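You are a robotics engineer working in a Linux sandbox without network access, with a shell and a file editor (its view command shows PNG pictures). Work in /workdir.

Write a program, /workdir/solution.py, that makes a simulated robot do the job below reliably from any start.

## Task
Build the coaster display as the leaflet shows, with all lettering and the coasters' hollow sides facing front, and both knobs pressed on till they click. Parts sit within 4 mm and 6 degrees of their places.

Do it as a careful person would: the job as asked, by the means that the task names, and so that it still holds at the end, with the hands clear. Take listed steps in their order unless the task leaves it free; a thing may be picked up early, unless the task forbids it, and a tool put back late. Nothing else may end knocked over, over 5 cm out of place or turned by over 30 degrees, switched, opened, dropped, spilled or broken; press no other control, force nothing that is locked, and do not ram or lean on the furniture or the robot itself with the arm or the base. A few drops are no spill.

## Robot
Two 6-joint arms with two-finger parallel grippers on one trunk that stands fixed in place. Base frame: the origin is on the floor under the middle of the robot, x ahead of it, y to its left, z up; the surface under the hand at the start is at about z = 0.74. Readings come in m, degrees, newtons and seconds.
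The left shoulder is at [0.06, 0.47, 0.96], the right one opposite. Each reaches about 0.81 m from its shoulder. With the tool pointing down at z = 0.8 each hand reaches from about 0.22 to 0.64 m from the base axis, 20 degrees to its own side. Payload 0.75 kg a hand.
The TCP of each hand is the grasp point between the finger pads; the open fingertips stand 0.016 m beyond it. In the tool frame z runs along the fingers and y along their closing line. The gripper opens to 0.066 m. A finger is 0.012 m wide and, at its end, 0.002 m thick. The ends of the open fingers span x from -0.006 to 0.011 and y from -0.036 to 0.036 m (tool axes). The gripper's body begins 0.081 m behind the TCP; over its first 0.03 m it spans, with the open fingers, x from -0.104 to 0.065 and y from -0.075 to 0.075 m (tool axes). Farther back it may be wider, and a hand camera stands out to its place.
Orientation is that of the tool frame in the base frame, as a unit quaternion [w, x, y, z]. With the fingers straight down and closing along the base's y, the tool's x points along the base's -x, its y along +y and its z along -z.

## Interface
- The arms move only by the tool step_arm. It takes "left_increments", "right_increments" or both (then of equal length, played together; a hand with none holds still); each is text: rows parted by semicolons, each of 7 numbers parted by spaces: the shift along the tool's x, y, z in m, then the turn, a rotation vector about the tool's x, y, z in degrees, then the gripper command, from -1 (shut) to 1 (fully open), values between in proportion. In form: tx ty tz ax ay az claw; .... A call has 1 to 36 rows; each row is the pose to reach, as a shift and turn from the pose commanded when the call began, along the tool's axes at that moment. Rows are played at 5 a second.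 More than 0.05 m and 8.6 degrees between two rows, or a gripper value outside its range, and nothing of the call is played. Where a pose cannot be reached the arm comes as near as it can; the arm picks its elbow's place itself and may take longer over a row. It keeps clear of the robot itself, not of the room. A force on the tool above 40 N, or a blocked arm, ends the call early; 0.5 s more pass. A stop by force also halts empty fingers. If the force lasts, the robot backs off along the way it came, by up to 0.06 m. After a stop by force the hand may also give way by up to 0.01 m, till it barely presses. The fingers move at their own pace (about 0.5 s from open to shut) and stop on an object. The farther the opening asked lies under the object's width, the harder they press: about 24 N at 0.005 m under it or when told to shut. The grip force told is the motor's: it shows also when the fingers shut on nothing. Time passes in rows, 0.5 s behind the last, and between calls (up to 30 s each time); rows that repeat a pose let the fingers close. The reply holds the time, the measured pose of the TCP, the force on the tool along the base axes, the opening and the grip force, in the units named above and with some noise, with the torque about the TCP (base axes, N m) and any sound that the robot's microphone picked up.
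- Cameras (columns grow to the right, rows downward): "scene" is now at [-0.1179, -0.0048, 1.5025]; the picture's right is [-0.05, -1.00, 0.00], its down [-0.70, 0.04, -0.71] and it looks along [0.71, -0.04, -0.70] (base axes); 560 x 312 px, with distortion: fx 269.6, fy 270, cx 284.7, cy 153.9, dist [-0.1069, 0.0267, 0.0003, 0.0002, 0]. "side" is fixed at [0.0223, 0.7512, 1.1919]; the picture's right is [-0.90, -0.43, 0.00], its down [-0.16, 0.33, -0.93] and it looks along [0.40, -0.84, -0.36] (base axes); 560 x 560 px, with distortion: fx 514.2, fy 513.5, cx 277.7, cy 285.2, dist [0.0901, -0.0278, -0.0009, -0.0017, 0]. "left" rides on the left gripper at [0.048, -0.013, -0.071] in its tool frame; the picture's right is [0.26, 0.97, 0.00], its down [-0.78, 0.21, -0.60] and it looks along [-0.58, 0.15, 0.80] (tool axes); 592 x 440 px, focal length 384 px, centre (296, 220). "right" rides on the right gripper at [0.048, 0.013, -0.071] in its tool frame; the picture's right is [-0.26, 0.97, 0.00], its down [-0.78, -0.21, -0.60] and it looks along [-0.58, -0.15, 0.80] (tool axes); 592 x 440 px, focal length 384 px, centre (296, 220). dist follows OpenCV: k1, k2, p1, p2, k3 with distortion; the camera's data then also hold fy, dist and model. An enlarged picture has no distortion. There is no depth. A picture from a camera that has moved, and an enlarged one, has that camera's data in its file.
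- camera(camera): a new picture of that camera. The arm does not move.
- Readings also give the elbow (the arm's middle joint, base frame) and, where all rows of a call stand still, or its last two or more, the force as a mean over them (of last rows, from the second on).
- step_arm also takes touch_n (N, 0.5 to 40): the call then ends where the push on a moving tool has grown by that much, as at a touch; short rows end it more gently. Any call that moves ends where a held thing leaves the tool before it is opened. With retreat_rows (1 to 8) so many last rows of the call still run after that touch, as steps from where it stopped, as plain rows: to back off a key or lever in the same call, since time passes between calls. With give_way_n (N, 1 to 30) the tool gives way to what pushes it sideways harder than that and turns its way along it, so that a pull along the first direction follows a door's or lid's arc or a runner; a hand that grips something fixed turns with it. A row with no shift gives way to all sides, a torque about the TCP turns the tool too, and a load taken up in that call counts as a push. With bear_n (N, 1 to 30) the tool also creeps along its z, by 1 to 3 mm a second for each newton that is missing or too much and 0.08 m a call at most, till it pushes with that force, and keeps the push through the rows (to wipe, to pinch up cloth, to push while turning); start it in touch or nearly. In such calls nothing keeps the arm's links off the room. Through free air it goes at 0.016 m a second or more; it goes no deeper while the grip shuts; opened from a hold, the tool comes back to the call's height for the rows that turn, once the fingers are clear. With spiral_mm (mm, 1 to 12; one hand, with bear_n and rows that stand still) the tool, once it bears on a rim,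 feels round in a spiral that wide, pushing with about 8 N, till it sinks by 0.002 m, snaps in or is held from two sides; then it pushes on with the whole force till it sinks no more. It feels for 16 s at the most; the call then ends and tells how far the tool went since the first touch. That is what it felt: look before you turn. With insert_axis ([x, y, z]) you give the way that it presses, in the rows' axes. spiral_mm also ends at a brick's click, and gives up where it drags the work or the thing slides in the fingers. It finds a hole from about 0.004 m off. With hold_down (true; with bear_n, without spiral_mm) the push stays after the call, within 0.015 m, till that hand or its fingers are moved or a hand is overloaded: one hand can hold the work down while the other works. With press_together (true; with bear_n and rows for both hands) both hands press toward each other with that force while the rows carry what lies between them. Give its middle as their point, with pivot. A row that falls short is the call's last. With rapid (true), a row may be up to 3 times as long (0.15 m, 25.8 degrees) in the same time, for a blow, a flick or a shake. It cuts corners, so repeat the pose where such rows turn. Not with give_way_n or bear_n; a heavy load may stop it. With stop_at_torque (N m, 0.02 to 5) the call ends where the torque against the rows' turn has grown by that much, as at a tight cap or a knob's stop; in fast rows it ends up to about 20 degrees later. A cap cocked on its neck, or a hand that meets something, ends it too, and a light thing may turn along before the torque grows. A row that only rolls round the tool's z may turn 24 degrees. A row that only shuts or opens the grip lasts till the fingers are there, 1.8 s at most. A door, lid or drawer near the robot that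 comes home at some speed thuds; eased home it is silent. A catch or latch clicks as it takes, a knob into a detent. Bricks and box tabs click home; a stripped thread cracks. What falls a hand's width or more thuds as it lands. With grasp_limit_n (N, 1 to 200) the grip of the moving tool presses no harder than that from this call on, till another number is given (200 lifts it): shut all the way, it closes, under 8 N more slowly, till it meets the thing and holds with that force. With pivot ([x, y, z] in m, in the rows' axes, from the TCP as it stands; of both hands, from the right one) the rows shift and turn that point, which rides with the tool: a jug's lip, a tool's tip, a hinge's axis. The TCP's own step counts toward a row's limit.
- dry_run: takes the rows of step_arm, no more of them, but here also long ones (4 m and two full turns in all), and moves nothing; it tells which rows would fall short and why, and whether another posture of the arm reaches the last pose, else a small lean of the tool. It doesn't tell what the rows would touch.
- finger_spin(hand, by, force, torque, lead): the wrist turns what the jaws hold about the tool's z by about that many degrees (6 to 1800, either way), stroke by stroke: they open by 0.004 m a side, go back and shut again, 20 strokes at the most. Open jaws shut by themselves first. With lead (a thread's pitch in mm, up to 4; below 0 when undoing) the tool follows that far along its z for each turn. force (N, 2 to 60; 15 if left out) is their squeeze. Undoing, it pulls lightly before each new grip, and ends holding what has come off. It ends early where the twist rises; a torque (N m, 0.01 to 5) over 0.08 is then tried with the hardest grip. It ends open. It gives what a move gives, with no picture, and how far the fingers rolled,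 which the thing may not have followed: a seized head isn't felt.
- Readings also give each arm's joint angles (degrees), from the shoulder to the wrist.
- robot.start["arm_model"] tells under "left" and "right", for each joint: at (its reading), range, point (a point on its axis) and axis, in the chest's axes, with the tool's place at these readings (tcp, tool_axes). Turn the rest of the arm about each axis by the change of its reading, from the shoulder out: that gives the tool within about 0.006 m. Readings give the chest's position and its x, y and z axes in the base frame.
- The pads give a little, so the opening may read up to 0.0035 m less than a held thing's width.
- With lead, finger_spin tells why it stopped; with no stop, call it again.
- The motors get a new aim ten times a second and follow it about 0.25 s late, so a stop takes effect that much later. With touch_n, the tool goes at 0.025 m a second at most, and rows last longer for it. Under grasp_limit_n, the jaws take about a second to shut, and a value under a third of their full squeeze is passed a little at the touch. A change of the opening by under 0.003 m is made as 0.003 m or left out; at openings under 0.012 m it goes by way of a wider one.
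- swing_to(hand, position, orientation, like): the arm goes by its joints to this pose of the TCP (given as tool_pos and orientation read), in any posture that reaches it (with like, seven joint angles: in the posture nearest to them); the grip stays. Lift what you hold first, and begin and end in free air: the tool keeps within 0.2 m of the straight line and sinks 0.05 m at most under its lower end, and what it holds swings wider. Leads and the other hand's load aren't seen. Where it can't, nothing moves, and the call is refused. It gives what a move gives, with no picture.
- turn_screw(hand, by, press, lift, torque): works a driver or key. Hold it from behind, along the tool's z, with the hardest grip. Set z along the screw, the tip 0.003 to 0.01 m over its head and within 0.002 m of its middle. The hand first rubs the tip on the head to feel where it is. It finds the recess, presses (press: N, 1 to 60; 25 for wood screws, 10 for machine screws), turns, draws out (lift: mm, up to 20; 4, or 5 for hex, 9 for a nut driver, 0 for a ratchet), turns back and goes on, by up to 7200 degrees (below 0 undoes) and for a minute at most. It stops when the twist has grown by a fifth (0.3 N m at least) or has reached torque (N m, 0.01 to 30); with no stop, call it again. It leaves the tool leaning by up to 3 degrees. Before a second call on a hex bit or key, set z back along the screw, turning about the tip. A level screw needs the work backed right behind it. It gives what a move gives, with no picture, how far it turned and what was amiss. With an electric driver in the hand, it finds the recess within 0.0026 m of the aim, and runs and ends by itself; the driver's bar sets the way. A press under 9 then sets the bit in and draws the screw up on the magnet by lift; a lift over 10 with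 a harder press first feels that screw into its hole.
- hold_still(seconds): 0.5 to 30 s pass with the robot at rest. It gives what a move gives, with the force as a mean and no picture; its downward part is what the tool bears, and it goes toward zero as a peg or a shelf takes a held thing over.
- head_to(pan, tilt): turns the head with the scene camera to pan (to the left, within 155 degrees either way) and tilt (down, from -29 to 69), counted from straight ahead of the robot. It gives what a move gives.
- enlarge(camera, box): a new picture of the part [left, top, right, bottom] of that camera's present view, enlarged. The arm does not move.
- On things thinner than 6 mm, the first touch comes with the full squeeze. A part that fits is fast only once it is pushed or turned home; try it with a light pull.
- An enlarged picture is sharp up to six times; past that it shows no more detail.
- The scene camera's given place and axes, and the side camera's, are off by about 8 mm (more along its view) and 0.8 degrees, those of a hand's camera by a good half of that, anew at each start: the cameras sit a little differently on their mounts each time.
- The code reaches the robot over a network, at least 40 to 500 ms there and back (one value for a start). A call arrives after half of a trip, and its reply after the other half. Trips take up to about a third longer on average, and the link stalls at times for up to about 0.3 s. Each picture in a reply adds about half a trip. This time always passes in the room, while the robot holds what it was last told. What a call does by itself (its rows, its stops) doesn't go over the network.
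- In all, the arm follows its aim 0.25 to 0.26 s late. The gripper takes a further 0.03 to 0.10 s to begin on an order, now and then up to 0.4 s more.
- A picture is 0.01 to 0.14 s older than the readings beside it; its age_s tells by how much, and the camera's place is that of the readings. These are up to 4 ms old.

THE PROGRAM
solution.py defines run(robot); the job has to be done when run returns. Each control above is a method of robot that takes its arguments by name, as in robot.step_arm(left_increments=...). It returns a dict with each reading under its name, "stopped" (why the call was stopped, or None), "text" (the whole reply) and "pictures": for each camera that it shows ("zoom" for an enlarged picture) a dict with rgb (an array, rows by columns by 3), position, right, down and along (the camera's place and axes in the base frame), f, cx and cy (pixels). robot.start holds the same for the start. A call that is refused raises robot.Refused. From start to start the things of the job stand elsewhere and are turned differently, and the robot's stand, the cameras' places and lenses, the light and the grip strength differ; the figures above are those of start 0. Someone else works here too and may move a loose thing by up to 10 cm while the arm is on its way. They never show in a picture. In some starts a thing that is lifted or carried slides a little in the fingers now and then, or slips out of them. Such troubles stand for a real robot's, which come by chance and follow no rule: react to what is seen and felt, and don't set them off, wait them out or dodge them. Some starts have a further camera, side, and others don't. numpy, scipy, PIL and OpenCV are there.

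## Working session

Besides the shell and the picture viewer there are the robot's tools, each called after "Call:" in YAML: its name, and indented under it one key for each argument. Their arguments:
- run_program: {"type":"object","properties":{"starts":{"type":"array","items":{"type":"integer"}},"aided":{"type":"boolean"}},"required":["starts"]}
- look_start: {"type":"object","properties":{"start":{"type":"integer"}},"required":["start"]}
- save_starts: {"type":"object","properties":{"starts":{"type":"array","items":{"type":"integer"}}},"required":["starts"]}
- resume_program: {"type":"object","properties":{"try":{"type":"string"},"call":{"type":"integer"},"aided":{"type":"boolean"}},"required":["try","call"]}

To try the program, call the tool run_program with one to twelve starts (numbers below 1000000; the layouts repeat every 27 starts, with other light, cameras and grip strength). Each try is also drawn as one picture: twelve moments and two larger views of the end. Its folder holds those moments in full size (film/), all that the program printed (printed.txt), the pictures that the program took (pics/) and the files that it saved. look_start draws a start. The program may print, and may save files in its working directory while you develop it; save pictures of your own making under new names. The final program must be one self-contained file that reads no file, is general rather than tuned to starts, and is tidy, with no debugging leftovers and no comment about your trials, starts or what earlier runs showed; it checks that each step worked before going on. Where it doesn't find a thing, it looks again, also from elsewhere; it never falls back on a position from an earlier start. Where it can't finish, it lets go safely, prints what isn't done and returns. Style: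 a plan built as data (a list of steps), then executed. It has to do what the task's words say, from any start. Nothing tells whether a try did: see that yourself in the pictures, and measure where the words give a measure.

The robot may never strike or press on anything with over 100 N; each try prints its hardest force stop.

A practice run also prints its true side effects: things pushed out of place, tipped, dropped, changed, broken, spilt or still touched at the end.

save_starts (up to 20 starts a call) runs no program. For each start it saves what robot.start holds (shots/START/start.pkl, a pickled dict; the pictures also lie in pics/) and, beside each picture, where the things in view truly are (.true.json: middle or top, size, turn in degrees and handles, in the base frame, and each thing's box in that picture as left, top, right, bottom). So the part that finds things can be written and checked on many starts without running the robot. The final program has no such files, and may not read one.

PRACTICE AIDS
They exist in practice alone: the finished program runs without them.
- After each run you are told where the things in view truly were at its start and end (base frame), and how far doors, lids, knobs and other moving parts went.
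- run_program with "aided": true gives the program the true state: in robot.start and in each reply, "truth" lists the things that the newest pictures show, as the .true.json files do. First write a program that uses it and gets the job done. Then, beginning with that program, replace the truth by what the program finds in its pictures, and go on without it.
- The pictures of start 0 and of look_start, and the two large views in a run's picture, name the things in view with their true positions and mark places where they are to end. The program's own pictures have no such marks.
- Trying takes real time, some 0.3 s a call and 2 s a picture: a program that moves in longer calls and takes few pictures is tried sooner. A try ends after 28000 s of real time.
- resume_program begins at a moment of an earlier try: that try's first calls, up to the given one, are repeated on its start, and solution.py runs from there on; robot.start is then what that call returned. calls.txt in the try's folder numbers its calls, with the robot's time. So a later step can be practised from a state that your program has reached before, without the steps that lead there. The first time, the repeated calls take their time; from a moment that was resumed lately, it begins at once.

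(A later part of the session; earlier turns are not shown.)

```bash
cd /workdir; cat src/20_kit.py src/70_choice.py
```

```text
# ---------------------------------------------------------------------------
# The kit.  Each part's x axis points away from its front, its z axis up.
# ---------------------------------------------------------------------------

TABLE_TOP = 0.740
BOARD_THICKNESS, BOARD_REACH = 9, (170, 400)
COLOURS = ("purple", "blue", "green", "yellow", "orange", "red")
BARS, POSTS = ("riser", "sign"), ("post 1", "post 2")
SIDES = {"left": 1, "right": -1}


def coaster_shape(colour):
    disc = lathe([(49, -5), (50, -3.8), (50, 3.8), (49, 5)], sides=40)
    return Shape([(colour, disc[:, [2, 0, 1]])])


def tile_shape(colour):
    return Shape([(colour, block((-3, 3), (-25, 25), (0, 42), 0.8))])


BOARD = Shape(
    [(None, block((-170, 170), (-400, 400), (-BOARD_THICKNESS, 0))),
     ("wood", block((-150, 150), (-375.5, -255), (0, 17), 0.8)),
     ("wood", block((95, 135), (245, 365), (0, 17), 0.8)),
     ("wood", block((-145, -45), (269.5, 340.5), (0, 17), 0.8))],
    [("grey", patch(0, 0, 339, 799, 0))])
PLINTH = Shape(
    [("stone", block((-65, 65), (-200, 200), (-32, 0), 0.8))]
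    + [("brass", lathe([(4, 0), (4, 12), (2, 14)], x=38, y=y, sides=12)) for y in (53, -53)],
    [("hole", ring(10.8, 0, 38, y)) for y in (180, -180)]
    + [("hole", patch(-11, y, 15.7, 84, 0)) for y in (106, 0, -106)]
    + [("hole", patch(-47, y, 11.8, 56, 0)) for y in (53, -53)])
RISER = Shape([("wood", block((-20, 20), (-160, 160), (0, 45), 0.9))])
SIGN = Shape([("teal", block((-10, 10), (-194, 194), (0, 40), 0.8))])
POST = Shape([("wood", lathe([(7.9, 0), (7.9, 154)])),
              ("brass", lathe([(3.9, 154), (3.9, 202), (2, 204)], sides=12))])
KNOB = Shape([("pink", lathe([(7.6, 0), (12.2, 5.3), (12.5, 16.2), (11, 21.1),
                              (8.2, 24.6), (3.6, 27)]))])

PLINTH_HEIGHT, FOOT_HEIGHT = 42, 10
FEET = 42           # the plinth's feet bear that far before and behind its middle
COASTER_RACK = [at(-135 + 54 * n, -304.5 if n % 2 else -320.3, 50.6) for n in range(6)]
TILE_RACK = [at(x, 305, 4) for x in (-65, -125)]
POST_STAND = [at(115, y, 0.5) for y in (270, 340)]
POST_TIP, SIGN_HOLES = grid([0], [0], [204]) * MM, grid([0], (-180, 180), [0]) * MM

# Where the leaflet puts each part, seen from the middle of the plinth's top.
SEATS = {
    "riser": at(38, 0, 0),
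    "post 1": at(38, -180, -22),
    "post 2": at(38, 180, -22),
    "black tile": at(-47, 53, -12),
    "white tile": at(-47, -53, -12),
    "purple coaster": at(38, 106, 77),
    "blue coaster": at(38, 0, 77),
    "green coaster": at(38, -106, 77),
    "yellow coaster": at(-11, 106, 32),
    "orange coaster": at(-11, 0, 32),
    "red coaster": at(-11, -106, 32),
    "sign": at(38, 0, 132),
    "knob 1": at(38, -180, 172),
    "knob 2": at(38, 180, 172),
}

# A tile that has caught on an end of its slot leans by some angle, with one corner on the floor.
CAUGHT_TILE = np.array([
    at(y=end * (28 - 12 / np.tan(lean))) @ pose(turn=X * end * lean) @ at(y=end * 25)
    for end in (1, -1) for lean in np.array([14, 15.5, 17, 19, 21, 24]) * DEG])

FINGERS_DOWN = pose(turn=np.pi * unit(X + Y))
NO_TURN = np.eye(4)[None]


def grasps(points, tilts):
    """Tool poses on a part that close along its x, tilted about it, either way round."""
    return np.array([at(*point) @ pose(turn=X * tilt * DEG) @ FINGERS_DOWN @ at(yaw=roll)
                     for point in points for tilt in tilts for roll in (0, 180)])


def spins(axis, step):
    return pose(turn=np.outer(np.arange(0, 360, step) * DEG, axis))


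@dataclass
class Kind:
    """How parts of one kind are handled; lengths in millimetres."""
    width: float            # between the fingers
    grasps: np.ndarray
    turns: np.ndarray       # the turns that leave the part looking the same
    sink: float             # how far it goes down from first touch to its seat
    slack: float = 9        # between each open finger and the part
    axis: np.ndarray = 0.0  # about which it is round
    ahead: float = 0.0      # how far in front of its place it goes in best
    lying: float = 0.0      # by how much less deep it is gripped when it lies
    shallow: float = 0.0    # the cost of each millimetre by which a grasp is higher than the first
    wobble: tuple = (1, 4)  # degrees by which it may turn against the pads, and along them

    @property
    def holds(self):
        return self.turns[None] @ self.grasps[:, None]

    @property
    def gap(self):
        return (self.width + 2 * self.slack) * MM


# A coaster is held by its rim on one side and by its back on the other, so it leans in the pads.
COASTER_GRASPS = at(z=41) @ pose(turn=-Y * 4 * DEG) @ grasps([(0, 0, 0)], [0])
POST_GRASPS = np.vstack([grasps([(0, 0, 140)], range(30, 101, 10)),
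                         grasps([(0, 0, 100), (0, 0, 120)], range(60, 101, 10))])
LIKE_A_BAR = {"slack": 5, "shallow": 0.1, "wobble": (0.3, 4)}
KINDS = {
    "riser": Kind(40, grasps([Z * 38, Z * 49], span(35, 5)), spins(Z, 180), 14, **LIKE_A_BAR),
    "sign": Kind(20, grasps([Z * 34, Z * 44], span(35, 5)), NO_TURN, 50, **LIKE_A_BAR),
    "post": Kind(16, POST_GRASPS, spins(Z, 10), 22, axis=Z, lying=11),
    "tile": Kind(6, grasps([(0, 0, 42)], span(45, 5)), NO_TURN, 12),
    "coaster": Kind(10, COASTER_GRASPS, spins(X, 5), 18, 7, axis=X, ahead=1.3),
    "knob": Kind(25, grasps([(0, 0, 14)], range(0, 51, 10)) @ at(z=-8), spins(Z, 15), 10,
                 axis=Z, wobble=(0.3, 1.2)),
}
# The face of a part that tells it from the others: its normal, the points that its lettering
# or its holes make lighter and darker (mm), and the least ratio of their brightness.
SLOTS, BRIDGES = (grid(span(4, 2), np.add.outer(middles, span(half, 1)).ravel(), [45])
                  for middles, half in (([-106, 0, 106], 34), ([-154, -53, 53, 154], 4)))
PRICE, MARGIN = (grid([-3], span(18, 1), rows) for rows in ((24, 26, 28, 30), (16, 17, 37, 38)))
MARKED_FACES = {
    "sign": (-X, grid([-10], span(100, 1), range(14, 27, 2)),
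             grid([-10], span(100, 1), (4, 5, 35, 36)), 1.45),
    "riser": (Z, BRIDGES, SLOTS, 1.35),
    "black tile": (-X, PRICE, MARGIN, 1.3),
    "white tile": (-X, MARGIN, PRICE, 1.08),
    "knob": (-Z, ring(6.5, 0), ring(1.5, 0), 1.3),
}
# The plinth is held by a pin, or by the wall between a coaster slot and its front.
HANDLES = [
    Kind(8, at(z=9) @ grasps([(0, 0, 0)], range(0, 61, 10)) @ at(z=-12),
         np.vstack([at(38, y) @ spins(Z, 10) for y in (53, -53)]), 0),
    Kind(48, grasps([(-41, y, 8) for y in (120, -120)], span(45, 5)), NO_TURN, 0, 3),
]


def roll_of(part):
    """The angle by which a part has rolled over about its length."""
    return np.arctan2(part.T[2, 0], part.T[2, 2])


def grasp_across(bar, roll, holds, slack):
    """A way to hold a bar, from holds that are given from its middle; roll picks the face."""
    frame = pose(bar.shape.middle, Y * roll)
    width = np.ptp(carry(inv(frame), bar.shape.points)[:, 0]) / MM
    return Kind(width, frame @ holds, NO_TURN, 0, slack)


def shared_grasp(bar, roll=0.0):
    """How a bar is held beside its middle, with room for a second hand."""
    holds = [grasps([(0, 24 * side, 13)], np.array([-15, -25, -35]) * side) for side in (1, -1)]
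    return grasp_across(bar, roll, np.vstack(holds), 7)


def dragging_grasp(bar, roll, slack):
    """How a bar is held with the fingertips, anywhere along it; roll need not pick a face."""
    holds = grasps(np.outer(span(bar.shape.radius / MM - 15, 20), Y), span(20, 20)) @ at(z=-18)
    return grasp_across(bar, roll, holds, slack)


def fallen_grasp(part):
    """How a part that has fallen over is picked up, so that the other hand can take it over."""
    roll = np.round(roll_of(part) / (90 * DEG)) * 90 * DEG
    if part.kind in BARS:
        return shared_grasp(part, roll)
    if part.kind == "tile" and abs(part.T[2, 0]) < 0.85:
        faces = grasps([(0, 0, 0)], range(0, 360, 15)) @ at(z=-21)
        return Kind(6, at(z=21) @ faces, NO_TURN, 0, 7)
    if part.kind == "tile":
        edges = at(z=-3, yaw=90) @ grasps([(0, 0, 0)], span(30, 10)) @ at(z=-17)
        return Kind(50, pose(Z * 16 * MM, Y * roll) @ edges, NO_TURN, 0, 7)
    if part.kind == "post":
        shaft = grasps(np.outer((100, 70, 40, 15), Z), range(40, 141, 10)) @ at(z=-11)
        return replace(KINDS["post"], grasps=shaft, slack=7)
    raise Failed(f"the {part.name} has fallen over and cannot be gripped")


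# ---------------------------------------------------------------------------
# Choosing hands, grasps and resting places
# ---------------------------------------------------------------------------

BACK_OFF = at(z=-45)
HOVER = 18 * MM


def strain(arm, tools):
    """How awkward these tool poses are for an arm; infinite where it cannot take them."""
    q = arm.solve(tools)
    room = joint_room(q)
    stretch = np.maximum(0, 1 - (q[..., 2] - JOINT_LOW[2]) / (35 * DEG))
    camera_level = 1 + (tools @ arm.mount)[..., 2, 2]
    cost = (3 * stretch ** 2 + 2 * np.maximum(0, 1 - room / (15 * DEG)) ** 2
            + 0.6 * (1 + tools[..., 2, 2]) + 0.6 * camera_level ** 2)
    return np.where(room > 0, cost, np.inf)


def visit_costs(bench, arm, kind, tools, ignore):
    """The cost of taking or leaving a part with the tool at each of these poses."""
    stages = np.array([tools, tools @ BACK_OFF, shifted(tools, Z * (kind.sink * MM + HOVER))])
    cost, q = strain(arm, stages).max(0), arm.solve(stages)
    cost[abs(q - q[0]).max((0, -1)) > 50 * DEG] = np.inf
    fine = np.isfinite(cost)
    if fine.any():
        around = Space(bench, arm, ignore, kind.gap, alone=True)
        gap = np.min([around.gaps(stage[fine]) for stage in q], axis=0)
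        tightness = 3 * np.maximum(0, 1 - gap / (12 * MM)) ** 2 + 3 * np.maximum(0, 2 - gap / MM)
        cost[fine] += np.where(gap > -2 * MM, tightness, np.inf)
    return cost


@dataclass
class Carry:
    """A way to bring a part to a place: the arm, and its hold on the part at the start."""
    cost: float = np.inf
    arm: Arm = None
    kind: Kind = None
    hold: np.ndarray = None
    place: Place = None


def cheapest(ways):
    return min(ways, key=lambda way: way.cost, default=Carry())


def best_carry(bench, part, start, place, ignore=()):
    kind, ways = KINDS[part.kind], []
    holds = kind.holds @ at(z=-kind.lying * (start[2, 2] < 0.9))
    for arm in bench.arms:
        take = visit_costs(bench, arm, kind, start @ holds, [part])
        if np.isfinite(take).any():
            leave = visit_costs(bench, arm, kind, place.T @ holds, [part, *ignore])
            higher = (kind.grasps[:, 2, 3] - kind.grasps[0, 2, 3]) / MM
            total = take + leave.min(1, keepdims=True) + kind.shallow * higher[:, None]
            hold = holds.reshape(-1, 4, 4)[total.argmin()]
            ways.append(Carry(total.min(), arm, kind, hold, place))
    return cheapest(ways)


def is_free(bench, part, place):
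    """Whether a part would stand in a place with room between it and all other things."""
    margin = 3 * MM if place.sink else 15 * MM
    points = carry(place.T, skin(part.shape))
    points[:, 2] = np.maximum(points[:, 2], points[:, 2].min() + place.sink + margin + 10 * MM)
    others = [body for body in bench.things.values() if body is not part]
    return gap_between(points, others) > margin


def onward_costs(bench, part, spots, place, ignore=()):
    """The spots that are free, each with the cost of bringing the part on from there to a place."""
    return [(spot, 1 + best_carry(bench, part, spot.T, place, ignore).cost)
            for spot in spots if is_free(bench, part, spot)]


def best_stopover(bench, part, spots):
    """The carry to that one of the spots for which it and the way on cost least together."""
    ways = [(best_carry(bench, part, part.T, spot), onward)
            for spot, onward in spots if onward < np.inf]
    return cheapest(replace(way, cost=way.cost + onward) for way, onward in ways)


def best_pick(bench, part, kind):
    """The easiest way to take a part up, wherever it goes then."""
    holds = kind.holds.reshape(-1, 4, 4)
    costs = {arm: visit_costs(bench, arm, kind, part.T @ holds, [part]) for arm in bench.arms}
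    return cheapest(Carry(cost.min(), arm, kind, holds[cost.argmin()])
                    for arm, cost in costs.items())


def best_drag(bench, bar, spots):
    """The easiest way to bring a bar, rolled over as it is, to a spot with room around it."""
    ways, approaches = [], enumerate([(0, 10), (0, 4), (20, 4), (-20, 4)])      # lean and slack
    for arm, (rank, (lean, slack)) in itertools.product(bench.arms, approaches):
        roll = roll_of(bar) + lean * DEG
        kind, rolled = dragging_grasp(bar, roll, slack), pose(turn=-Y * roll)
        holds, corners = kind.holds.reshape(-1, 4, 4), carry(rolled, bar.shape.points)
        rolled = shifted(rolled, -X * corners[:, 0].mean() - Z * corners[:, 2].min())
        take = visit_costs(bench, arm, kind, bar.T @ holds, [bar])
        take += 60 * abs(holds[:, 1, 3]) + 2 * rank
        for place in (Place(spot.base, spot.seat @ rolled) for spot in spots):
            cost = take + visit_costs(bench, arm, replace(kind, slack=20), place.T @ holds, [bar])
            cost += 5 * norm(carry(place.T, bar.shape.points) - bar.points).max()
            ways.append(Carry(cost.min(), arm, kind, holds[cost.argmin()], place))
    return cheapest(ways)


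def ways_on(bench, arm, part, spots):
    """Some holds with which an arm can take a part over, each with the best spot to bring it to."""
    kind, ways = shared_grasp(part) if part.kind in BARS else KINDS[part.kind], []
    for holds in kind.holds:
        way = cheapest(Carry(visit_costs(bench, arm, kind, spot.T @ holds, [part]).min() + onward,
                             arm, kind, None, spot) for spot, onward in spots)
        ways += [replace(way, hold=hold) for hold in holds[::6] if way.cost < np.inf]
    return sorted(ways, key=lambda way: way.cost)[:60]


def best_meeting(bench, giver, ways):
    """Joint angles that offer the held part to the other hand, and that hand's best way on."""
    taker, options = ways[0].arm, []
    points = RANDOM.uniform([0.38, -0.15, 1.0], [0.55, 0.15, 1.14], (40000, 3))
    tools = pose(points, random_turns(len(points)))
    tools = tools[strain(giver, tools) < 4]
    tools = tools[Space(bench, giver).gaps(giver.solve(tools)) > 0.035]
    slope = abs((tools @ giver.in_hand)[:, 2, 1]) * (giver.held.kind in BARS)
    offer_costs = np.where(slope < 0.4, strain(giver, tools), np.inf)
    for way in ways:
        takes = tools @ giver.in_hand @ np.array([way.hold, way.hold @ BACK_OFF])[:, None]
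        cost = offer_costs + strain(taker, takes).max(0) + way.cost
        around = Space(bench, taker, [giver.held], way.kind.gap, alone=True)
        things = around.obstacles
        for best in cost.argsort()[:5]:
            offer, q = giver.solve(tools[best]), taker.solve(takes[:, best])
            around.obstacles = things + giver.bodies(offer)
            gap = around.gaps(q).min() if cost[best] < np.inf else 0
            if gap > 10 * MM and abs(q[0] - q[1]).max() < 30 * DEG:
                options.append((60 * min(gap, 0.02) - cost[best], offer, way))
    if not options:
        raise Failed(f"the hands cannot pass the {giver.held.name} between them")
    return best_of(options)[1:]


def best_handle(bench, arm, goal, handles):
    """A handle of the plinth on an arm's own side, and a hold on it that serves up to the goal."""
    plinth, options = bench["plinth"], []
    stages = between(plinth.T, goal, np.linspace(0, 1, 4))
    outward = plinth.T[:3, 1] * np.sign(plinth.T[1, 1]) * SIDES[arm.side]
    for rank, handle in enumerate(handles):
        holds = handle.holds.reshape(-1, 4, 4)
        palms = carry(plinth.T @ holds, PALM_BALLS[:, :3])
        holds = holds[clearance(palms, PALM_BALLS[:, 3], [plinth]) > 4 * MM]
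        cost = np.max([visit_costs(bench, arm, handle, T @ holds, [plinth]) for T in stages], 0)
        q = arm.solve(stages[:, None] @ holds)
        cost[abs(np.diff(q, axis=0)).max((0, 2)) > 25 * DEG] = np.inf
        centres, radii = arm.balls(q[0], handle.gap)
        cost[((centres - plinth.middle) @ outward - radii).min(1) < 8 * MM] = np.inf
        cost += 1.5 * (rank + abs(holds[:, 1, 1]))
        options.append((cost.min(), handle, holds[cost.argmin()]))
    cost, handle, hold = min(options, key=lambda option: option[0])
    if not np.isfinite(cost):
        raise Failed(f"the {arm.side} hand cannot reach the plinth")
    return handle, hold
```

```bash
cd /workdir; cat dev/build.sh dev/t3.py dev/debug.py; ls runs/067_start3062 runs/067_start3068; ls runs/067_start3062/pics | wc -l
```

```text
#!/bin/bash
cd /workdir
cat src/*.py > solution.py
for f in "$@"; do cat dev/$f.py >> solution.py; done
python -m py_compile solution.py && wc -l solution.py; rm -rf __pycache__
def run(robot):
    import traceback
    R = Recorder(robot); trace(); hooks(R); b = Bench(Machine(R))
    out = open('log.txt', 'w'); real = print
    def log(*a):
        if str(a[0]).startswith('Trouble'): a = (*a, len(R.log))
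        real(*a, file=out); out.flush()
        if not str(a[0]).startswith(' '): LINES.append(' '.join(map(str, a)))
    globals()['print'] = log; LINES = []; t0 = time.process_time()
    try: u = execute(b); print('UNDONE %s %s' % (u[0][0].__name__, u[0][1:]) if u else 'BUILT')
    except Exception as e: print(' ', traceback.format_exc()); print('CRASH', repr(e))
    print(' cpu', time.process_time() - t0)
    R.save(); real(*[l[:90] for l in LINES[:-1][:400] if l.startswith(('Trouble', 'back'))], LINES[-1], sep=' | '); dump(b)


# ======================= development hooks =======================
import pickle, time, os
np.set_printoptions(precision=2, suppress=True, linewidth=170)
def overlay(view, bodies, scene, sc=2):
    im = (np.clip((view.rgb / view.white)[..., ::-1], 0, 1.25) * 204).astype('u1')
    im = cv2.resize(im, None, fx=sc, fy=sc, interpolation=cv2.INTER_CUBIC)
    for line in outlines([view], bodies, scene, 4):
        off, w = line.edges(3)
        for u, o, k in zip(line.pixels(line.body.T), off, w):
            col = (255, 255, 0) if k > .2 and abs(o) < 1.3 else (255, 0, 255)
            cv2.circle(im, tuple(np.round(((u + .5) * sc - .5) * 8).astype(int)), 6, col, -1, cv2.LINE_AA, 3)
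    return im
def sheet(name, ims, cols=3):
    H = max(i.shape[0] for i in ims); W = max(i.shape[1] for i in ims)
    ims = [cv2.copyMakeBorder(i, 0, H - i.shape[0], 0, W - i.shape[1], 0) for i in ims]
    ims += [ims[0] * 0] * (-len(ims) % cols)
    cv2.imwrite(name, np.vstack([np.hstack(ims[i:i + cols]) for i in range(0, len(ims), cols)]), [cv2.IMWRITE_JPEG_QUALITY, 88] if name.endswith('jpg') else [])
def mmdeg(T): return twist(T) / np.repeat([MM, DEG], 3)
KEYS = {'tile': 'price tile', 'coaster': 'display coaster', 'plinth': 'plinth', 'riser': 'riser', 'sign': 'header', 'board': 'board', 'post': 'sign post', 'knob': 'knob'}
def truth_error(bench, truth, names=None):
    tb = [t for t in truth if 'board' in t['name']]
    if not tb: return 'no board'
    tb = tb[0]; B = pose([*tb['centre'][:2], .749], Z * np.radians(tb['yaw'] + 90)); out = []
    for n, b in bench.things.items():
        if names and n not in names: continue
        key = key_of(b)
        mine = carry(inv(bench['board'].T), b.middle[None])[0]
        c = [carry(inv(B), np.array([t['centre']]))[0] for t in truth if key in t['name']]
        if c and n != 'board':
            e = min((mine - x for x in c), key=norm) / MM
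            out.append('%s(%.0f %.0f %.0f)' % (n.replace(' ', '')[:6], *e))
    return ' '.join(out)
class Recorder:
    def __init__(s, robot): s.r = robot; s.start = robot.start; s.Refused = robot.Refused; s.log = []; s.truth = robot.start.get('truth'); s.t = 0; s.file = open('rec.pkl', 'wb'); pickle.dump(robot.start, s.file)
    def __getattr__(s, name):
        def f(**k):
            r = getattr(s.r, name)(**k); s.log.append(name); pickle.dump((name, k, r), s.file)
            s.t = r.get('t', s.t)
            if r.get('truth'): s.truth = r['truth']
            return r
        return f
    def save(s): s.file.close()
LOOKS = []; STATES = []
def trace():
    old_fit, old_look = fit, Bench.look
    last = {}
    def f(views, *a, **k):
        last['v'] = views; return old_fit(views, *a, **k)
    globals()['fit'] = f
    def look(self, arm, part, *a, **k):
        self.scene(); before = part.T.copy(); A = arm.T.copy(); tool = arm.tool()
        R = self.machine.robot
        STATES.append((pickle.dumps(state_of(self)), R.i if hasattr(type(R), 'is_replay') else len(R.log), arm.side, part.name, a, k))
        r = old_look(self, arm, part, *a, **k)
        n = len(LOOKS)
        print('   look', n, part.name, '%.2f' % r, 'part', mmdeg(inv(before) @ part.T), 'arm', (arm.tool() - tool)[:3, 3] / MM)
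        ims = [overlay(v, self.things.values(), self.scene(), 1) for v in last['v']]
        ims = [cv2.resize(i, None, fx=330 / i.shape[0], fy=330 / i.shape[0], interpolation=cv2.INTER_AREA) for i in ims]
        im = np.hstack(ims); cv2.putText(im, '%d %s %.2f' % (n, part.name, r), (4, 16), 0, .55, (0, 255, 0), 2)
        LOOKS.append(cv2.imencode('.jpg', im, [cv2.IMWRITE_JPEG_QUALITY, 92])[1])
        return r
    Bench.look = look
def dump(b):
    pickle.dump(LOOKS, open('looks.pkl', 'wb')); pickle.dump(STATES, open('states.pkl', 'wb'))
    pickle.dump(state_of(b), open('state.pkl', 'wb'))
def state_of(b):
    return dict(table=b.table.T if b.table else np.eye(4), head=b.head, white=b.white, things=[(x.name, x.kind, x.T, x.base and x.base.name) for x in b.things.values()],
                arms=[{**{k: v for k, v in vars(a).items() if k != 'kind'}, 'held': a.held and a.held.name} for a in b.arms])
def restore(b, st):
    b.head, b.white, b.table = st['head'], st['white'], Body(SURROUNDINGS, st['table'])
    for n, k, T, base in st['things']:
        b.add(n, k, coaster_shape(n.split()[0]) if k == 'coaster' else tile_shape(n.split()[0]) if k == 'tile' else globals()[k.upper()], T)
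    for n, k, T, base in st['things']: b[n].base = b.things.get(base)
    for a, d in zip(b.arms, st['arms']): vars(a).update(d); a.held = a.held and b[a.held]; a.kind = a.held and KINDS[a.held.kind]
def key_of(b): return (b.name.split()[0] + ' ' if b.kind in ('tile', 'coaster') else '') + KEYS[b.kind]
def hooks(R):
    G = globals()
    def wrap(name, text):
        old = G[name]
        def f(*a, **k):
            print(' >', name, text(*a, **k), 't=%.0f' % R.t, 'call', len(R.log)); return old(*a, **k)
        G[name] = f
    wrap('take', lambda b, p, w: '%s %s %.1f' % (p.name, w.arm and w.arm.side, w.cost))
    wrap('put', lambda b, a, p: '%s on %s' % (a.held.name, p.base.name))
    wrap('let_go', lambda b, a, p: '%s off %s' % (a.held.name, (a.tool() @ a.in_hand - p.T)[:3, 3] / MM))
    wrap('slide_plinth', lambda b, g, lifted=False: '%s %s' % ((g - b['plinth'].T)[:3, 3] / MM, lifted))
    wrap('drag', lambda b, p, w: '%s %s %.1f %s' % (p.name, w.arm.side, w.cost, w.hold[:3, 3] / MM))
    wrap('hunt', lambda b, p: p.name)
    wrap('calibrate', lambda b: '')
    old_send = Machine.send
    def send(self, rows):
        try: old_send(self, rows)
        finally:
            behind = max(abs(a.aim - a.q).max() for a in rows) / DEG
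            if behind > 8: print('   behind %.1f' % behind)
    Machine.send = send
    old_follow = Bench.follow
    def follow(self, body, views=None):
        T = body.T; r = old_follow(self, body, views)
        if r: print('   follow', body.name, mmdeg(inv(T) @ body.T))
        return r
    Bench.follow = follow
_hooks = hooks
def hooks(R):
    _hooks(R)
    old_creep, old_push = Machine.creep, Machine.push
    def tell(tag, arm, T):
        if arm.held and arm.held.name == 'sign':
            e = twist(arm.tool() @ arm.in_hand @ inv(T @ arm.in_hand)); off = (arm.tool() @ arm.in_hand - T @ arm.in_hand)[:3, 3]
            print('     ', tag, len(R.log), 'z %.1f' % ((arm.tool() @ arm.in_hand)[2, 3] / MM), 'off', off / MM, 'rot', e[3:] / DEG, 'F', arm.force)
    def creep(self, arm, T, *a): old_creep(self, arm, T, *a); tell('creep', arm, T)
    def push(self, arm, T, *a): old_push(self, arm, T, *a); tell('push', arm, T)
    Machine.creep, Machine.push = creep, push
runs/067_start3062:
calls.txt
film
film.png
pics
printed.txt
solution.py

runs/067_start3068:
calls.txt
film
film.png
pics
printed.txt
solution.py
912
```

```bash
cd /workdir; dev/build.sh debug t3; tail -n 330 runs/067_start3062/calls.txt | awk '{print $1,$2,$3,$4}' | cut -c1-70 | awk 'NR%6==0' | head -60; ls runs/067_start3062/pics | tail -100 | tr '\n' ' '
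```

```text
2591 solution.py
942 1766.9 s camera
948 1780.0 s step_arm
954 1788.6 s step_arm
960 1798.9 s step_arm
966 1807.1 s step_arm
972 1816.9 s enlarge
978 1831.6 s camera
984 1842.1 s step_arm
990 1853.4 s step_arm
996 1868.6 s camera
1002 1877.3 s step_arm
1008 1892.9 s step_arm
1014 1903.0 s step_arm
1020 1916.9 s step_arm
1026 1925.5 s step_arm
1032 1936.0 s step_arm
1038 1946.9 s step_arm
1044 1960.5 s enlarge
1050 1969.7 s enlarge
1056 1980.8 s step_arm
1062 1989.1 s enlarge
1068 2000.2 s camera
1074 2009.2 s camera
1080 2019.1 s step_arm
1086 2036.3 s step_arm
1092 2044.2 s step_arm
1098 2053.7 s step_arm
1104 2062.1 s step_arm
1110 2078.8 s step_arm
1116 2085.9 s enlarge
1122 2094.2 s enlarge
1128 2105.2 s step_arm
1134 2114.4 s step_arm
1140 2124.3 s step_arm
1146 2133.4 s step_arm
1152 2147.5 s step_arm
1158 2155.7 s enlarge
1164 2164.1 s camera
1170 2187.8 s step_arm
1176 2207.3 s camera
1182 2229.9 s step_arm
1188 2247.8 s enlarge
1194 2255.5 s enlarge
1200 2270.6 s step_arm
1206 2289.0 s camera
1212 2309.8 s enlarge
1218 2315.7 s enlarge
1224 2324.8 s enlarge
1230 2330.6 s enlarge
1236 2341.1 s camera
1242 2366.2 s step_arm
1248 2382.8 s enlarge
1254 2387.0 s enlarge
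1260 2397.4 s enlarge
1266 2401.4 s enlarge
869_right.json 869_right.png 870_zoom.json 870_zoom.png 871_zoom.json 871_zoom.png 875_zoom.json 875_zoom.png 876_left.json 876_left.png 877_zoom.json 877_zoom.png 886_zoom.json 886_zoom.png 889_left.json 889_left.png 890_zoom.json 890_zoom.png 892_zoom.json 892_zoom.png 893_left.json 893_left.png 894_zoom.json 894_zoom.png 898_left.json 898_left.png 899_zoom.json 899_zoom.png 906_left.json 906_left.png 907_zoom.json 907_zoom.png 919_left.json 919_left.png 920_zoom.json 920_zoom.png 924_left.json 924_left.png 925_zoom.json 925_zoom.png 926_zoom.json 926_zoom.png 930_zoom.json 930_zoom.png 931_left.json 931_left.png 932_zoom.json 932_zoom.png 941_zoom.json 941_zoom.png 944_left.json 944_left.png 945_zoom.json 945_zoom.png 948_zoom.json 948_zoom.png 949_left.json 949_left.png 950_zoom.json 950_zoom.png 955_left.json 955_left.png 956_zoom.json 956_zoom.png 966_left.json 966_left.png 967_zoom.json 967_zoom.png 971_left.json 971_left.png 972_zoom.json 972_zoom.png 979_zoom.json 979_zoom.png 980_zoom.json 980_zoom.png 981_zoom.json 981_zoom.png 982_zoom.json 982_zoom.png 983_zoom.json 983_zoom.png 984_zoom.json 984_zoom.png 985_zoom.json 985_zoom.png 986_zoom.json 986_zoom.png 987_zoom.json 987_zoom.png 988_zoom.json 988_zoom.png 989_zoom.json 989_zoom.png 992_zoom.json 992_zoom.png 993_right.json 993_right.png 994_zoom.json 994_zoom.png 
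```

Call:
run_program:
  starts: [3062,3068,3066,3070]
  aided: true

```text
start 3062: the program ran to its end; ended at 1830 s after 965 calls; force stops 0; side effects: none; picture: runs/068_start3062/film.png
truly, at the start (base frame, m): terrazzo display plinth middle [0.497, -0.045, 0.777], turned -90.0 degrees; slotted oak riser middle [0.335, -0.007, 0.771], turned -90.0 degrees; purple display coaster middle [0.388, -0.365, 0.8], turned -90.0 degrees; blue display coaster middle [0.549, -0.348, 0.8], turned -90.0 degrees; green display coaster middle [0.28, -0.366, 0.8], turned -90.0 degrees; yellow display coaster middle [0.441, -0.349, 0.8], turned -90.0 degrees; orange display coaster middle [0.333, -0.35, 0.8], turned -90.0 degrees; red display coaster middle [0.496, -0.365, 0.8], turned -90.0 degrees; sign post middle [0.525, 0.296, 0.852], turned -90.0 degrees; sign post middle [0.525, 0.226, 0.852], turned -90.0 degrees; header sign middle [0.292, -0.046, 0.769], turned -90.0 degrees; black price tile middle [0.345, 0.259, 0.774], turned -90.0 degrees; white price tile middle [0.285, 0.259, 0.774], turned -90.0 degrees; post knob middle [0.459, 0.337, 0.762], turned 126.0 degrees; post knob middle [0.449, 0.223, 0.762], turned -90.0 degrees; coaster display work board middle [0.412, -0.045, 0.753], turned -90.0 degrees
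truly, at the end (base frame, m): terrazzo display plinth middle [0.364, -0.023, 0.777], turned -81.0 degrees; slotted oak riser middle [0.401, -0.017, 0.813], turned -81.0 degrees; purple display coaster middle [0.385, 0.09, 0.868], turned -81.0 degrees; blue display coaster middle [0.401, -0.019, 0.868], turned -81.0 degrees; green display coaster middle [0.418, -0.124, 0.868], turned -81.0 degrees; yellow display coaster middle [0.336, 0.083, 0.823], turned -81.0 degrees; orange display coaster middle [0.352, -0.022, 0.823], turned -81.0 degrees; red display coaster middle [0.368, -0.132, 0.823], turned -81.0 degrees; sign post middle [0.374, 0.161, 0.871], turned -173.0 degrees; sign post middle [0.428, -0.195, 0.871], turned 78.0 degrees; header sign middle [0.401, -0.017, 0.943], turned -81.0 degrees; black price tile middle [0.309, 0.022, 0.8], turned -82.0 degrees; white price tile middle [0.325, -0.083, 0.8], turned -82.0 degrees; post knob middle [0.374, 0.161, 0.977], turned 28.0 degrees; post knob middle [0.428, -0.195, 0.977], turned -141.0 degrees
BUILT

start 3068: the program ran to its end; ended at 1399 s after 987 calls; force stops 0; side effects: none; picture: runs/068_start3068/film.png
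truly, at the start (base frame, m): terrazzo display plinth middle [0.544, -0.055, 0.777], turned -89.0 degrees; slotted oak riser middle [0.419, -0.057, 0.771], turned -89.0 degrees; purple display coaster middle [0.437, -0.377, 0.8], turned -89.0 degrees; blue display coaster middle [0.598, -0.358, 0.8], turned -89.0 degrees; green display coaster middle [0.329, -0.378, 0.8], turned -89.0 degrees; yellow display coaster middle [0.49, -0.36, 0.8], turned -89.0 degrees; orange display coaster middle [0.382, -0.361, 0.8], turned -89.0 degrees; red display coaster middle [0.545, -0.375, 0.8], turned -89.0 degrees; sign post middle [0.569, 0.286, 0.852], turned -89.0 degrees; sign post middle [0.57, 0.216, 0.852], turned -89.0 degrees; header sign middle [0.339, -0.058, 0.769], turned -89.0 degrees; black price tile middle [0.389, 0.248, 0.774], turned -89.0 degrees; white price tile middle [0.329, 0.247, 0.774], turned -89.0 degrees; post knob middle [0.478, 0.263, 0.762], turned -138.0 degrees; post knob middle [0.48, 0.214, 0.762], turned -89.0 degrees; coaster display work board middle [0.459, -0.056, 0.753], turned -89.0 degrees
truly, at the end (base frame, m): terrazzo display plinth middle [0.365, -0.028, 0.777], turned -87.0 degrees; slotted oak riser middle [0.403, -0.026, 0.813], turned -87.0 degrees; purple display coaster middle [0.397, 0.082, 0.868], turned -87.0 degrees; blue display coaster middle [0.402, -0.023, 0.868], turned -87.0 degrees; green display coaster middle [0.408, -0.129, 0.868], turned -87.0 degrees; yellow display coaster middle [0.348, 0.08, 0.823], turned -87.0 degrees; orange display coaster middle [0.354, -0.026, 0.823], turned -87.0 degrees; red display coaster middle [0.359, -0.137, 0.823], turned -87.0 degrees; sign post middle [0.393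, 0.154, 0.871], turned 82.0 degrees; sign post middle [0.411, -0.206, 0.871], turned -155.0 degrees; header sign middle [0.402, -0.026, 0.943], turned -87.0 degrees; black price tile middle [0.315, 0.022, 0.8], turned -87.0 degrees; white price tile middle [0.32, -0.084, 0.8], turned -87.0 degrees; post knob middle [0.393, 0.153, 0.977], turned 118.0 degrees; post knob middle [0.411, -0.206, 0.977], turned 79.0 degrees
Trouble: the post 1 slipped out of the fingers. 295 | Trouble: a move ended early: stopped in row 9 (left hand): the held thing left the tool; t | BUILT

start 3066: the program ran to its end; ended at 1653 s after 925 calls; force stops 0; side effects: none; picture: runs/068_start3066/film.png
truly, at the start (base frame, m): terrazzo display plinth middle [0.49, -0.026, 0.777], turned -89.0 degrees; slotted oak riser middle [0.365, -0.028, 0.771], turned -89.0 degrees; purple display coaster middle [0.383, -0.348, 0.8], turned -89.0 degrees; blue display coaster middle [0.545, -0.329, 0.8], turned -89.0 degrees; green display coaster middle [0.275, -0.35, 0.8], turned -89.0 degrees; yellow display coaster middle [0.437, -0.331, 0.8], turned -89.0 degrees; orange display coaster middle [0.329, -0.333, 0.8], turned -89.0 degrees; red display coaster middle [0.491, -0.346, 0.8], turned -89.0 degrees; sign post middle [0.515, 0.314, 0.852], turned -89.0 degrees; sign post middle [0.516, 0.244, 0.852], turned -89.0 degrees; header sign middle [0.285, -0.029, 0.769], turned -89.0 degrees; black price tile middle [0.336, 0.277, 0.774], turned -89.0 degrees; white price tile middle [0.276, 0.276, 0.774], turned -89.0 degrees; post knob middle [0.412, 0.288, 0.762], turned -62.0 degrees; post knob middle [0.426, 0.243, 0.762], turned -89.0 degrees; coaster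 display work board middle [0.405, -0.027, 0.753], turned -89.0 degrees
truly, at the end (base frame, m): terrazzo display plinth middle [0.36, -0.008, 0.777], turned -82.0 degrees; slotted oak riser middle [0.397, -0.003, 0.813], turned -82.0 degrees; purple display coaster middle [0.383, 0.104, 0.868], turned -82.0 degrees; blue display coaster middle [0.397, -0.001, 0.868], turned -82.0 degrees; green display coaster middle [0.412, -0.111, 0.868], turned -82.0 degrees; yellow display coaster middle [0.334, 0.098, 0.823], turned -82.0 degrees; orange display coaster middle [0.349, -0.013, 0.823], turned -82.0 degrees; red display coaster middle [0.362, -0.113, 0.823], turned -82.0 degrees; sign post middle [0.373, 0.175, 0.871], turned -171.0 degrees; sign post middle [0.421, -0.182, 0.871], turned -140.0 degrees; header sign middle [0.397, -0.004, 0.943], turned -82.0 degrees; black price tile middle [0.306, 0.037, 0.8], turned -83.0 degrees; white price tile middle [0.32, -0.068, 0.8], turned -83.0 degrees; post knob middle [0.373, 0.175, 0.977], turned -159.0 degrees; post knob middle [0.421, -0.182, 0.977], turned 67.0 degrees
Trouble: the riser is not where it was. 76 | BUILT

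start 3070: the program ran to its end; ended at 3682 s after 1649 calls; force stops 1, the hardest at 40 N; side effects: cd knob0 on the floor; picture: runs/068_start3070/film.png
truly, at the start (base frame, m): terrazzo display plinth middle [0.533, -0.039, 0.777], turned -91.0 degrees; slotted oak riser middle [0.41, -0.106, 0.771], turned -88.0 degrees; purple display coaster middle [0.416, -0.357, 0.8], turned -91.0 degrees; blue display coaster middle [0.578, -0.344, 0.8], turned -91.0 degrees; green display coaster middle [0.308, -0.355, 0.8], turned -91.0 degrees; yellow display coaster middle [0.47, -0.342, 0.8], turned -91.0 degrees; orange display coaster middle [0.362, -0.34, 0.8], turned -91.0 degrees; red display coaster middle [0.524, -0.359, 0.8], turned -91.0 degrees; sign post middle [0.569, 0.3, 0.852], turned -91.0 degrees; sign post middle [0.567, 0.23, 0.852], turned -91.0 degrees; header sign middle [0.324, 0.002, 0.769], turned 100.0 degrees; black price tile middle [0.388, 0.268, 0.774], turned -91.0 degrees; white price tile middle [0.328, 0.269, 0.774], turned -91.0 degrees; post knob middle [0.465, 0.358, 0.762], turned -174.0 degrees; post knob middle [0.479, 0.206, 0.762], turned -60.0 degrees; coaster display work board middle [0.448, -0.038, 0.753], turned -91.0 degrees
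truly, at the end (base frame, m): terrazzo display plinth middle [0.371, -0.007, 0.777], turned -90.0 degrees; slotted oak riser middle [0.408, -0.006, 0.813], turned 90.0 degrees; purple display coaster middle [0.408, 0.097, 0.868], turned -89.0 degrees; blue display coaster middle [0.409, -0.007, 0.868], turned -90.0 degrees; green display coaster middle [0.41, -0.11, 0.868], turned -89.0 degrees; yellow display coaster middle [0.359, 0.101, 0.823], turned -90.0 degrees; orange display coaster middle [0.359, -0.004, 0.823], turned -90.0 degrees; red display coaster middle [0.36, -0.11, 0.823], turned -90.0 degrees; sign post middle [0.408, 0.173, 0.871], turned 177.0 degrees; sign post middle [0.409, -0.187, 0.871], turned -164.0 degrees; header sign middle [0.409, -0.007, 0.943], turned -90.0 degrees; black price tile middle [0.323, 0.046, 0.8], turned -90.0 degrees; white price tile middle [0.324, -0.06, 0.8], turned -90.0 degrees; post knob middle [0.586, 0.725, 0.013], turned 77.0 degrees; post knob middle [0.409, -0.187, 0.977], turned -102.0 degrees
Trouble: a move ended early: stopped in row 3 (left hand): the force on the tool passed it | Trouble: the knob 2 slipped out of the fingers. 1134 | Trouble: the knob 2 is nowhere to be seen. 1244 | Trouble: the right hand did not close on the knob 2. 1341 | Trouble: a move ended early: stopped in row 5 (right hand): the arm was blocked; the comma | Trouble: the knob 2 is nowhere to be seen. 1520 | Trouble: the knob 2 is nowhere to be seen. 1639 | UNDONE mount ('knob 2',)
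```

```bash
cd /workdir; cat dev/mont.py dev/looks.py; grep -n "knob" runs/068_start3070/log.txt | head -70 | cut -c1-200; grep -n -B12 "Trouble: a move ended early: stopped in row 3" runs/068_start3070/log.txt | cut -c1-250
```

```text
import sys,cv2,numpy as np
# usage: mont.py out cols scale files...
out,cols,sc=sys.argv[1],int(sys.argv[2]),float(sys.argv[3])
ims=[]
for f in sys.argv[4:]:
    i=cv2.imread(f)
    i=cv2.resize(i,None,fx=sc,fy=sc,interpolation=cv2.INTER_CUBIC if sc>1 else cv2.INTER_AREA)
    cv2.putText(i,f.split('/')[-1][:-4],(3,12),0,0.45,(0,255,255),1)
    ims.append(i)
H=max(i.shape[0] for i in ims);W=max(i.shape[1] for i in ims)
rows=(len(ims)+cols-1)//cols
M=np.zeros((rows*H,cols*W,3),np.uint8)
for k,i in enumerate(ims):
    M[k//cols*H:k//cols*H+i.shape[0],k%cols*W:k%cols*W+i.shape[1]]=i
cv2.imwrite(out,M)
import sys,glob,pickle,cv2,numpy as np
# usage: looks.py run i j k ...
L=pickle.load(open(glob.glob(f'/workdir/runs/{sys.argv[1]}*/looks.pkl')[0],'rb'))
ims=[cv2.imdecode(L[int(i)],1) for i in sys.argv[2:]]
W=max(i.shape[1] for i in ims); ims=[cv2.copyMakeBorder(i,0,0,0,W-i.shape[1],0) for i in ims]
c=2 if len(ims)>3 else 1
ims+=[ims[0]*0]*(-len(ims)%c)
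cv2.imwrite('/workdir/dev/a.png',np.vstack([np.hstack(ims[i:i+c]) for i in range(0,len(ims),c)]))
26: > take knob 1 left 1.5 t=314 call 154
27:   look 12 knob 1 1.00 part [ 0.28 -0.03 -0.    0.   -0.    0.01] arm [ 1.8  -2.69 -4.97]
28:   look 13 knob 1 0.99 part [ 2.09 -1.08 -1.77  0.33 -0.38  0.05] arm [ 1.88 -3.05 -4.79]
29: > put knob 1 on board t=347 call 172
30:   look 14 knob 1 1.00 part [ 1.36 -2.12 -2.6   0.25  0.3   0.03] arm [ 1.49 -3.99 -4.43]
31:   look 15 knob 1 1.00 part [ 1.83 -2.98 -4.37  0.16 -0.01 -0.03] arm [ 1.05 -3.43 -4.48]
33: > put knob 1 on board t=382 call 193
34:   look 16 knob 1 1.00 part [ 3.28 -3.4  -1.18  0.46  0.03  0.03] arm [-2.28  3.07 -4.65]
35:   look 17 knob 1 0.96 part [ 2.37 -3.07 -4.93  0.24  0.14 -0.15] arm [-2.39  3.34 -5.18]
36:   look 18 knob 1 0.96 part [ 2.1  -2.71 -4.82  0.29  0.15 -0.07] arm [-2.23  3.04 -5.14]
37: > let_go knob 1 off [-0.32  2.3  -1.91] t=408 call 208
38:   look 19 knob 1 1.00 part [-0.85 -0.93  0.    0.    0.    0.05] arm [-2.19  2.44 -5.37]
39: > take knob 1 left 1.5 t=430 call 232
40:   look 20 knob 1 1.00 part [ 0.27 -0.06  0.   -0.    0.    0.01] arm [ 0.21 -3.78 -4.7 ]
41:   look 21 knob 1 1.00 part [ 0.7   0.15 -0.94 -0.34 -0.05  0.21] arm [-0.02 -3.48 -4.87]
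42: > put knob 1 on board t=472 call 250
43:   look 22 knob 1 0.99 part [-0.62  3.59 -3.66  0.18  0.02 -0.03] arm [-0.53 -4.08 -4.4 ]
44:   look 23 knob 1 0.94 part [ 0.15  3.64 -5.41  0.09 -0.07  0.09] arm [-1.06 -3.27 -5.16]
45:   look 24 knob 1 0.96 part [ 0.25  3.88 -3.31 -0.09  0.05  0.02] arm [-1.2  -3.81 -4.64]
46: > let_go knob 1 off [ 3.   -5.02  0.02] t=499 call 268
47:   look 25 knob 1 1.00 part [-4.04  4.36  0.   -0.    0.   -0.04] arm [-1.1  -3.36 -5.48]
184: > take knob 1 left 5.4 t=1726 call 952
185:   look 107 knob 1 0.99 part [-0.16 -0.26 -0.    0.    0.   -0.05] arm [ 0.49  2.72 -5.23]
186:   look 108 knob 1 0.96 part [ 0.11 -0.27 -0.71  0.31  0.06 -0.26] arm [ 0.04  2.77 -5.77]
187: > put knob 1 on plinth t=1756 call 970
188:   look 109 knob 1 0.52 part [ 0.15 -3.3  -5.99 -0.15 -0.02  0.05] arm [-2.87  0.54 -5.62]
189:   look 110 knob 1 0.68 part [ 0.41 -3.72 -6.    0.04 -0.   -0.04] arm [-3.61  0.38 -5.85]
190:   look 111 knob 1 0.75 part [ 0.46 -2.8  -5.93  0.17 -0.02  0.01] arm [-2.84  0.11 -5.97]
191: > let_go knob 1 off [-1.88 -0.85 -0.16] t=1799 call 990
192:   look 112 knob 1 0.79 part [ 3.21  0.47 -0.01  0.   -0.   -0.07] arm [-3.49  0.67 -6.21]
193: > take knob 1 right 2.8 t=1806 call 995
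194:   look 113 knob 1 0.99 part [-0.7   0.43  0.05 -0.    0.01 -0.04] arm [ 1.32  1.47 -0.79]
195:   look 114 knob 1 0.96 part [ 0.2  -0.12  0.75 -0.16 -0.41  0.27] arm [0.6  0.41 1.22]
196: > put knob 1 on post 1 t=1843 call 1014
197:   look 115 knob 1 1.00 part [-0.2   0.59 -0.51 -0.19  0.13  0.15] arm [ 0.32  1.   -0.51]
198:   look 116 knob 1 1.00 part [ 0.64  0.67 -0.44  0.04  0.    0.01] arm [ 0.9  -0.12 -0.42]
199:   look 117 knob 1 1.00 part [ 0.13  1.05  0.45 -0.02 -0.34 -0.15] arm [0.6  1.42 0.32]
200: > let_go knob 1 off [-1.18  0.01 -0.2 ] t=1882 call 1036
201:   look 118 knob 1 1.00 part [-2.33 -2.6  -0.03  0.01 -0.01 -0.24] arm [1.14 0.01 0.45]
202: > take knob 2 left 0.8 t=1889 call 1042
203:   look 119 knob 2 1.00 part [ 1.17  0.06  0.   -0.   -0.   -0.13] arm [-1.71 -3.78 -4.44]
204:   look 120 knob 2 0.78 part [-2.11 -3.07 -3.61 -0.07 -0.12 -0.13] arm [-2.82 -2.57 -4.32]
205: > put knob 2 on post 2 t=1924 call 1061
206:   look 121 knob 2 0.99 part [-0.54 -1.31 -1.23  0.   -0.18 -0.1 ] arm [-1.73  2.53 -3.66]
207:   look 122 knob 2 1.00 part [-2.63 -2.75 -5.23  0.07  0.05 -0.08] arm [-1.22  3.6  -5.1 ]
208:   look 123 knob 2 0.85 part [-2.78 -3.   -2.48  0.11 -0.07  0.04] arm [-1.67  3.25 -5.52]
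209:   look 124 knob 2 0.83 part [-1.02 -1.85 -2.95 -0.1  -0.17 -0.02] arm [-1.01  2.43 -3.56]
210:   look 125 knob 2 0.86 part [-2.13 -2.63 -4.84  0.13 -0.06 -0.1 ] arm [-1.5   3.09 -4.81]
211:   look 126 knob 2 0.85 part [-2.9  -2.19 -3.86 -0.43 -0.29 -0.07] arm [-0.58  3.18 -3.38]
212:   look 127 knob 2 0.87 part [-1.62 -1.5  -2.83  0.03 -0.05 -0.17] arm [-0.43  2.48 -3.02]
213:   look 128 knob 2 0.87 part [-2.07 -2.64 -4.25  0.13 -0.1   0.01] arm [-1.29  3.25 -4.49]
214:   look 129 knob 2 0.00 part [-3.08 -3.84 -7.64  0.17  0.29  0.16] arm [-1.    4.43 -7.68]
215:Trouble: the knob 2 slipped out of the fingers. 1134
216: > hunt knob 2 t=2065 call 1148
217:Trouble: the knob 2 is nowhere to be seen. 1244
218: > hunt knob 2 t=2418 call 1254
219: > take knob 2 right 8.2 t=2671 call 1326
220:   look 130 knob 2 0.75 part [-0.02 -0.02  0.   -0.   -0.   -0.  ] arm [1.47 0.94 0.14]
221:Trouble: the right hand did not close on the knob 2. 1341
222: > hunt knob 2 t=2724 call 1355
223: > take knob 2 right 8.6 t=2812 call 1379
224:   look 131 knob 2 0.74 part [-0.56 -0.55 -0.    0.    0.    0.  ] arm [1.13 0.75 0.37]
227: > hunt knob 2 t=2875 call 1411
228:Trouble: the knob 2 is nowhere to be seen. 1520
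229: > hunt knob 2 t=3275 call 1530
230:Trouble: the knob 2 is nowhere to be seen. 1639
231:UNDONE mount ('knob 2',)
20-      creep 144 z 742.9 off [-2.64 -0.67 -0.07] rot [-0.15  0.35  0.06] F [-3.5 -0.2  0. ]
21-      creep 145 z 742.7 off [-2.44 -0.67  2.7 ] rot [-0.14  0.37  0.06] F [-5.2  0.3  6.1]
22-      push 146 z 742.5 off [-0.99  0.24  2.51] rot [-0.08  0.25  0.1 ] F [-6.   0.9  8.3]
23-   look 10 sign 0.88 part [-1.12  3.23 -5.17  0.5  -0.02  0.04] arm [ 2.68  0.96 -4.75]
24- > let_go sign off [ 2.23  1.31 -2.68] t=307 call 148
25-   look 11 sign 0.97 part [-0.04  1.67 -0.   -0.    0.    0.28] arm [ 2.96  0.73 -5.93]
26- > take knob 1 left 1.5 t=314 call 154
27-   look 12 knob 1 1.00 part [ 0.28 -0.03 -0.    0.   -0.    0.01] arm [ 1.8  -2.69 -4.97]
28-   look 13 knob 1 0.99 part [ 2.09 -1.08 -1.77  0.33 -0.38  0.05] arm [ 1.88 -3.05 -4.79]
29- > put knob 1 on board t=347 call 172
30-   look 14 knob 1 1.00 part [ 1.36 -2.12 -2.6   0.25  0.3   0.03] arm [ 1.49 -3.99 -4.43]
31-   look 15 knob 1 1.00 part [ 1.83 -2.98 -4.37  0.16 -0.01 -0.03] arm [ 1.05 -3.43 -4.48]
32:Trouble: a move ended early: stopped in row 3 (left hand): the force on the tool passed its limit at 40 N (the readings are from after the stop); the commanded pose is now the measured one. 190
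```

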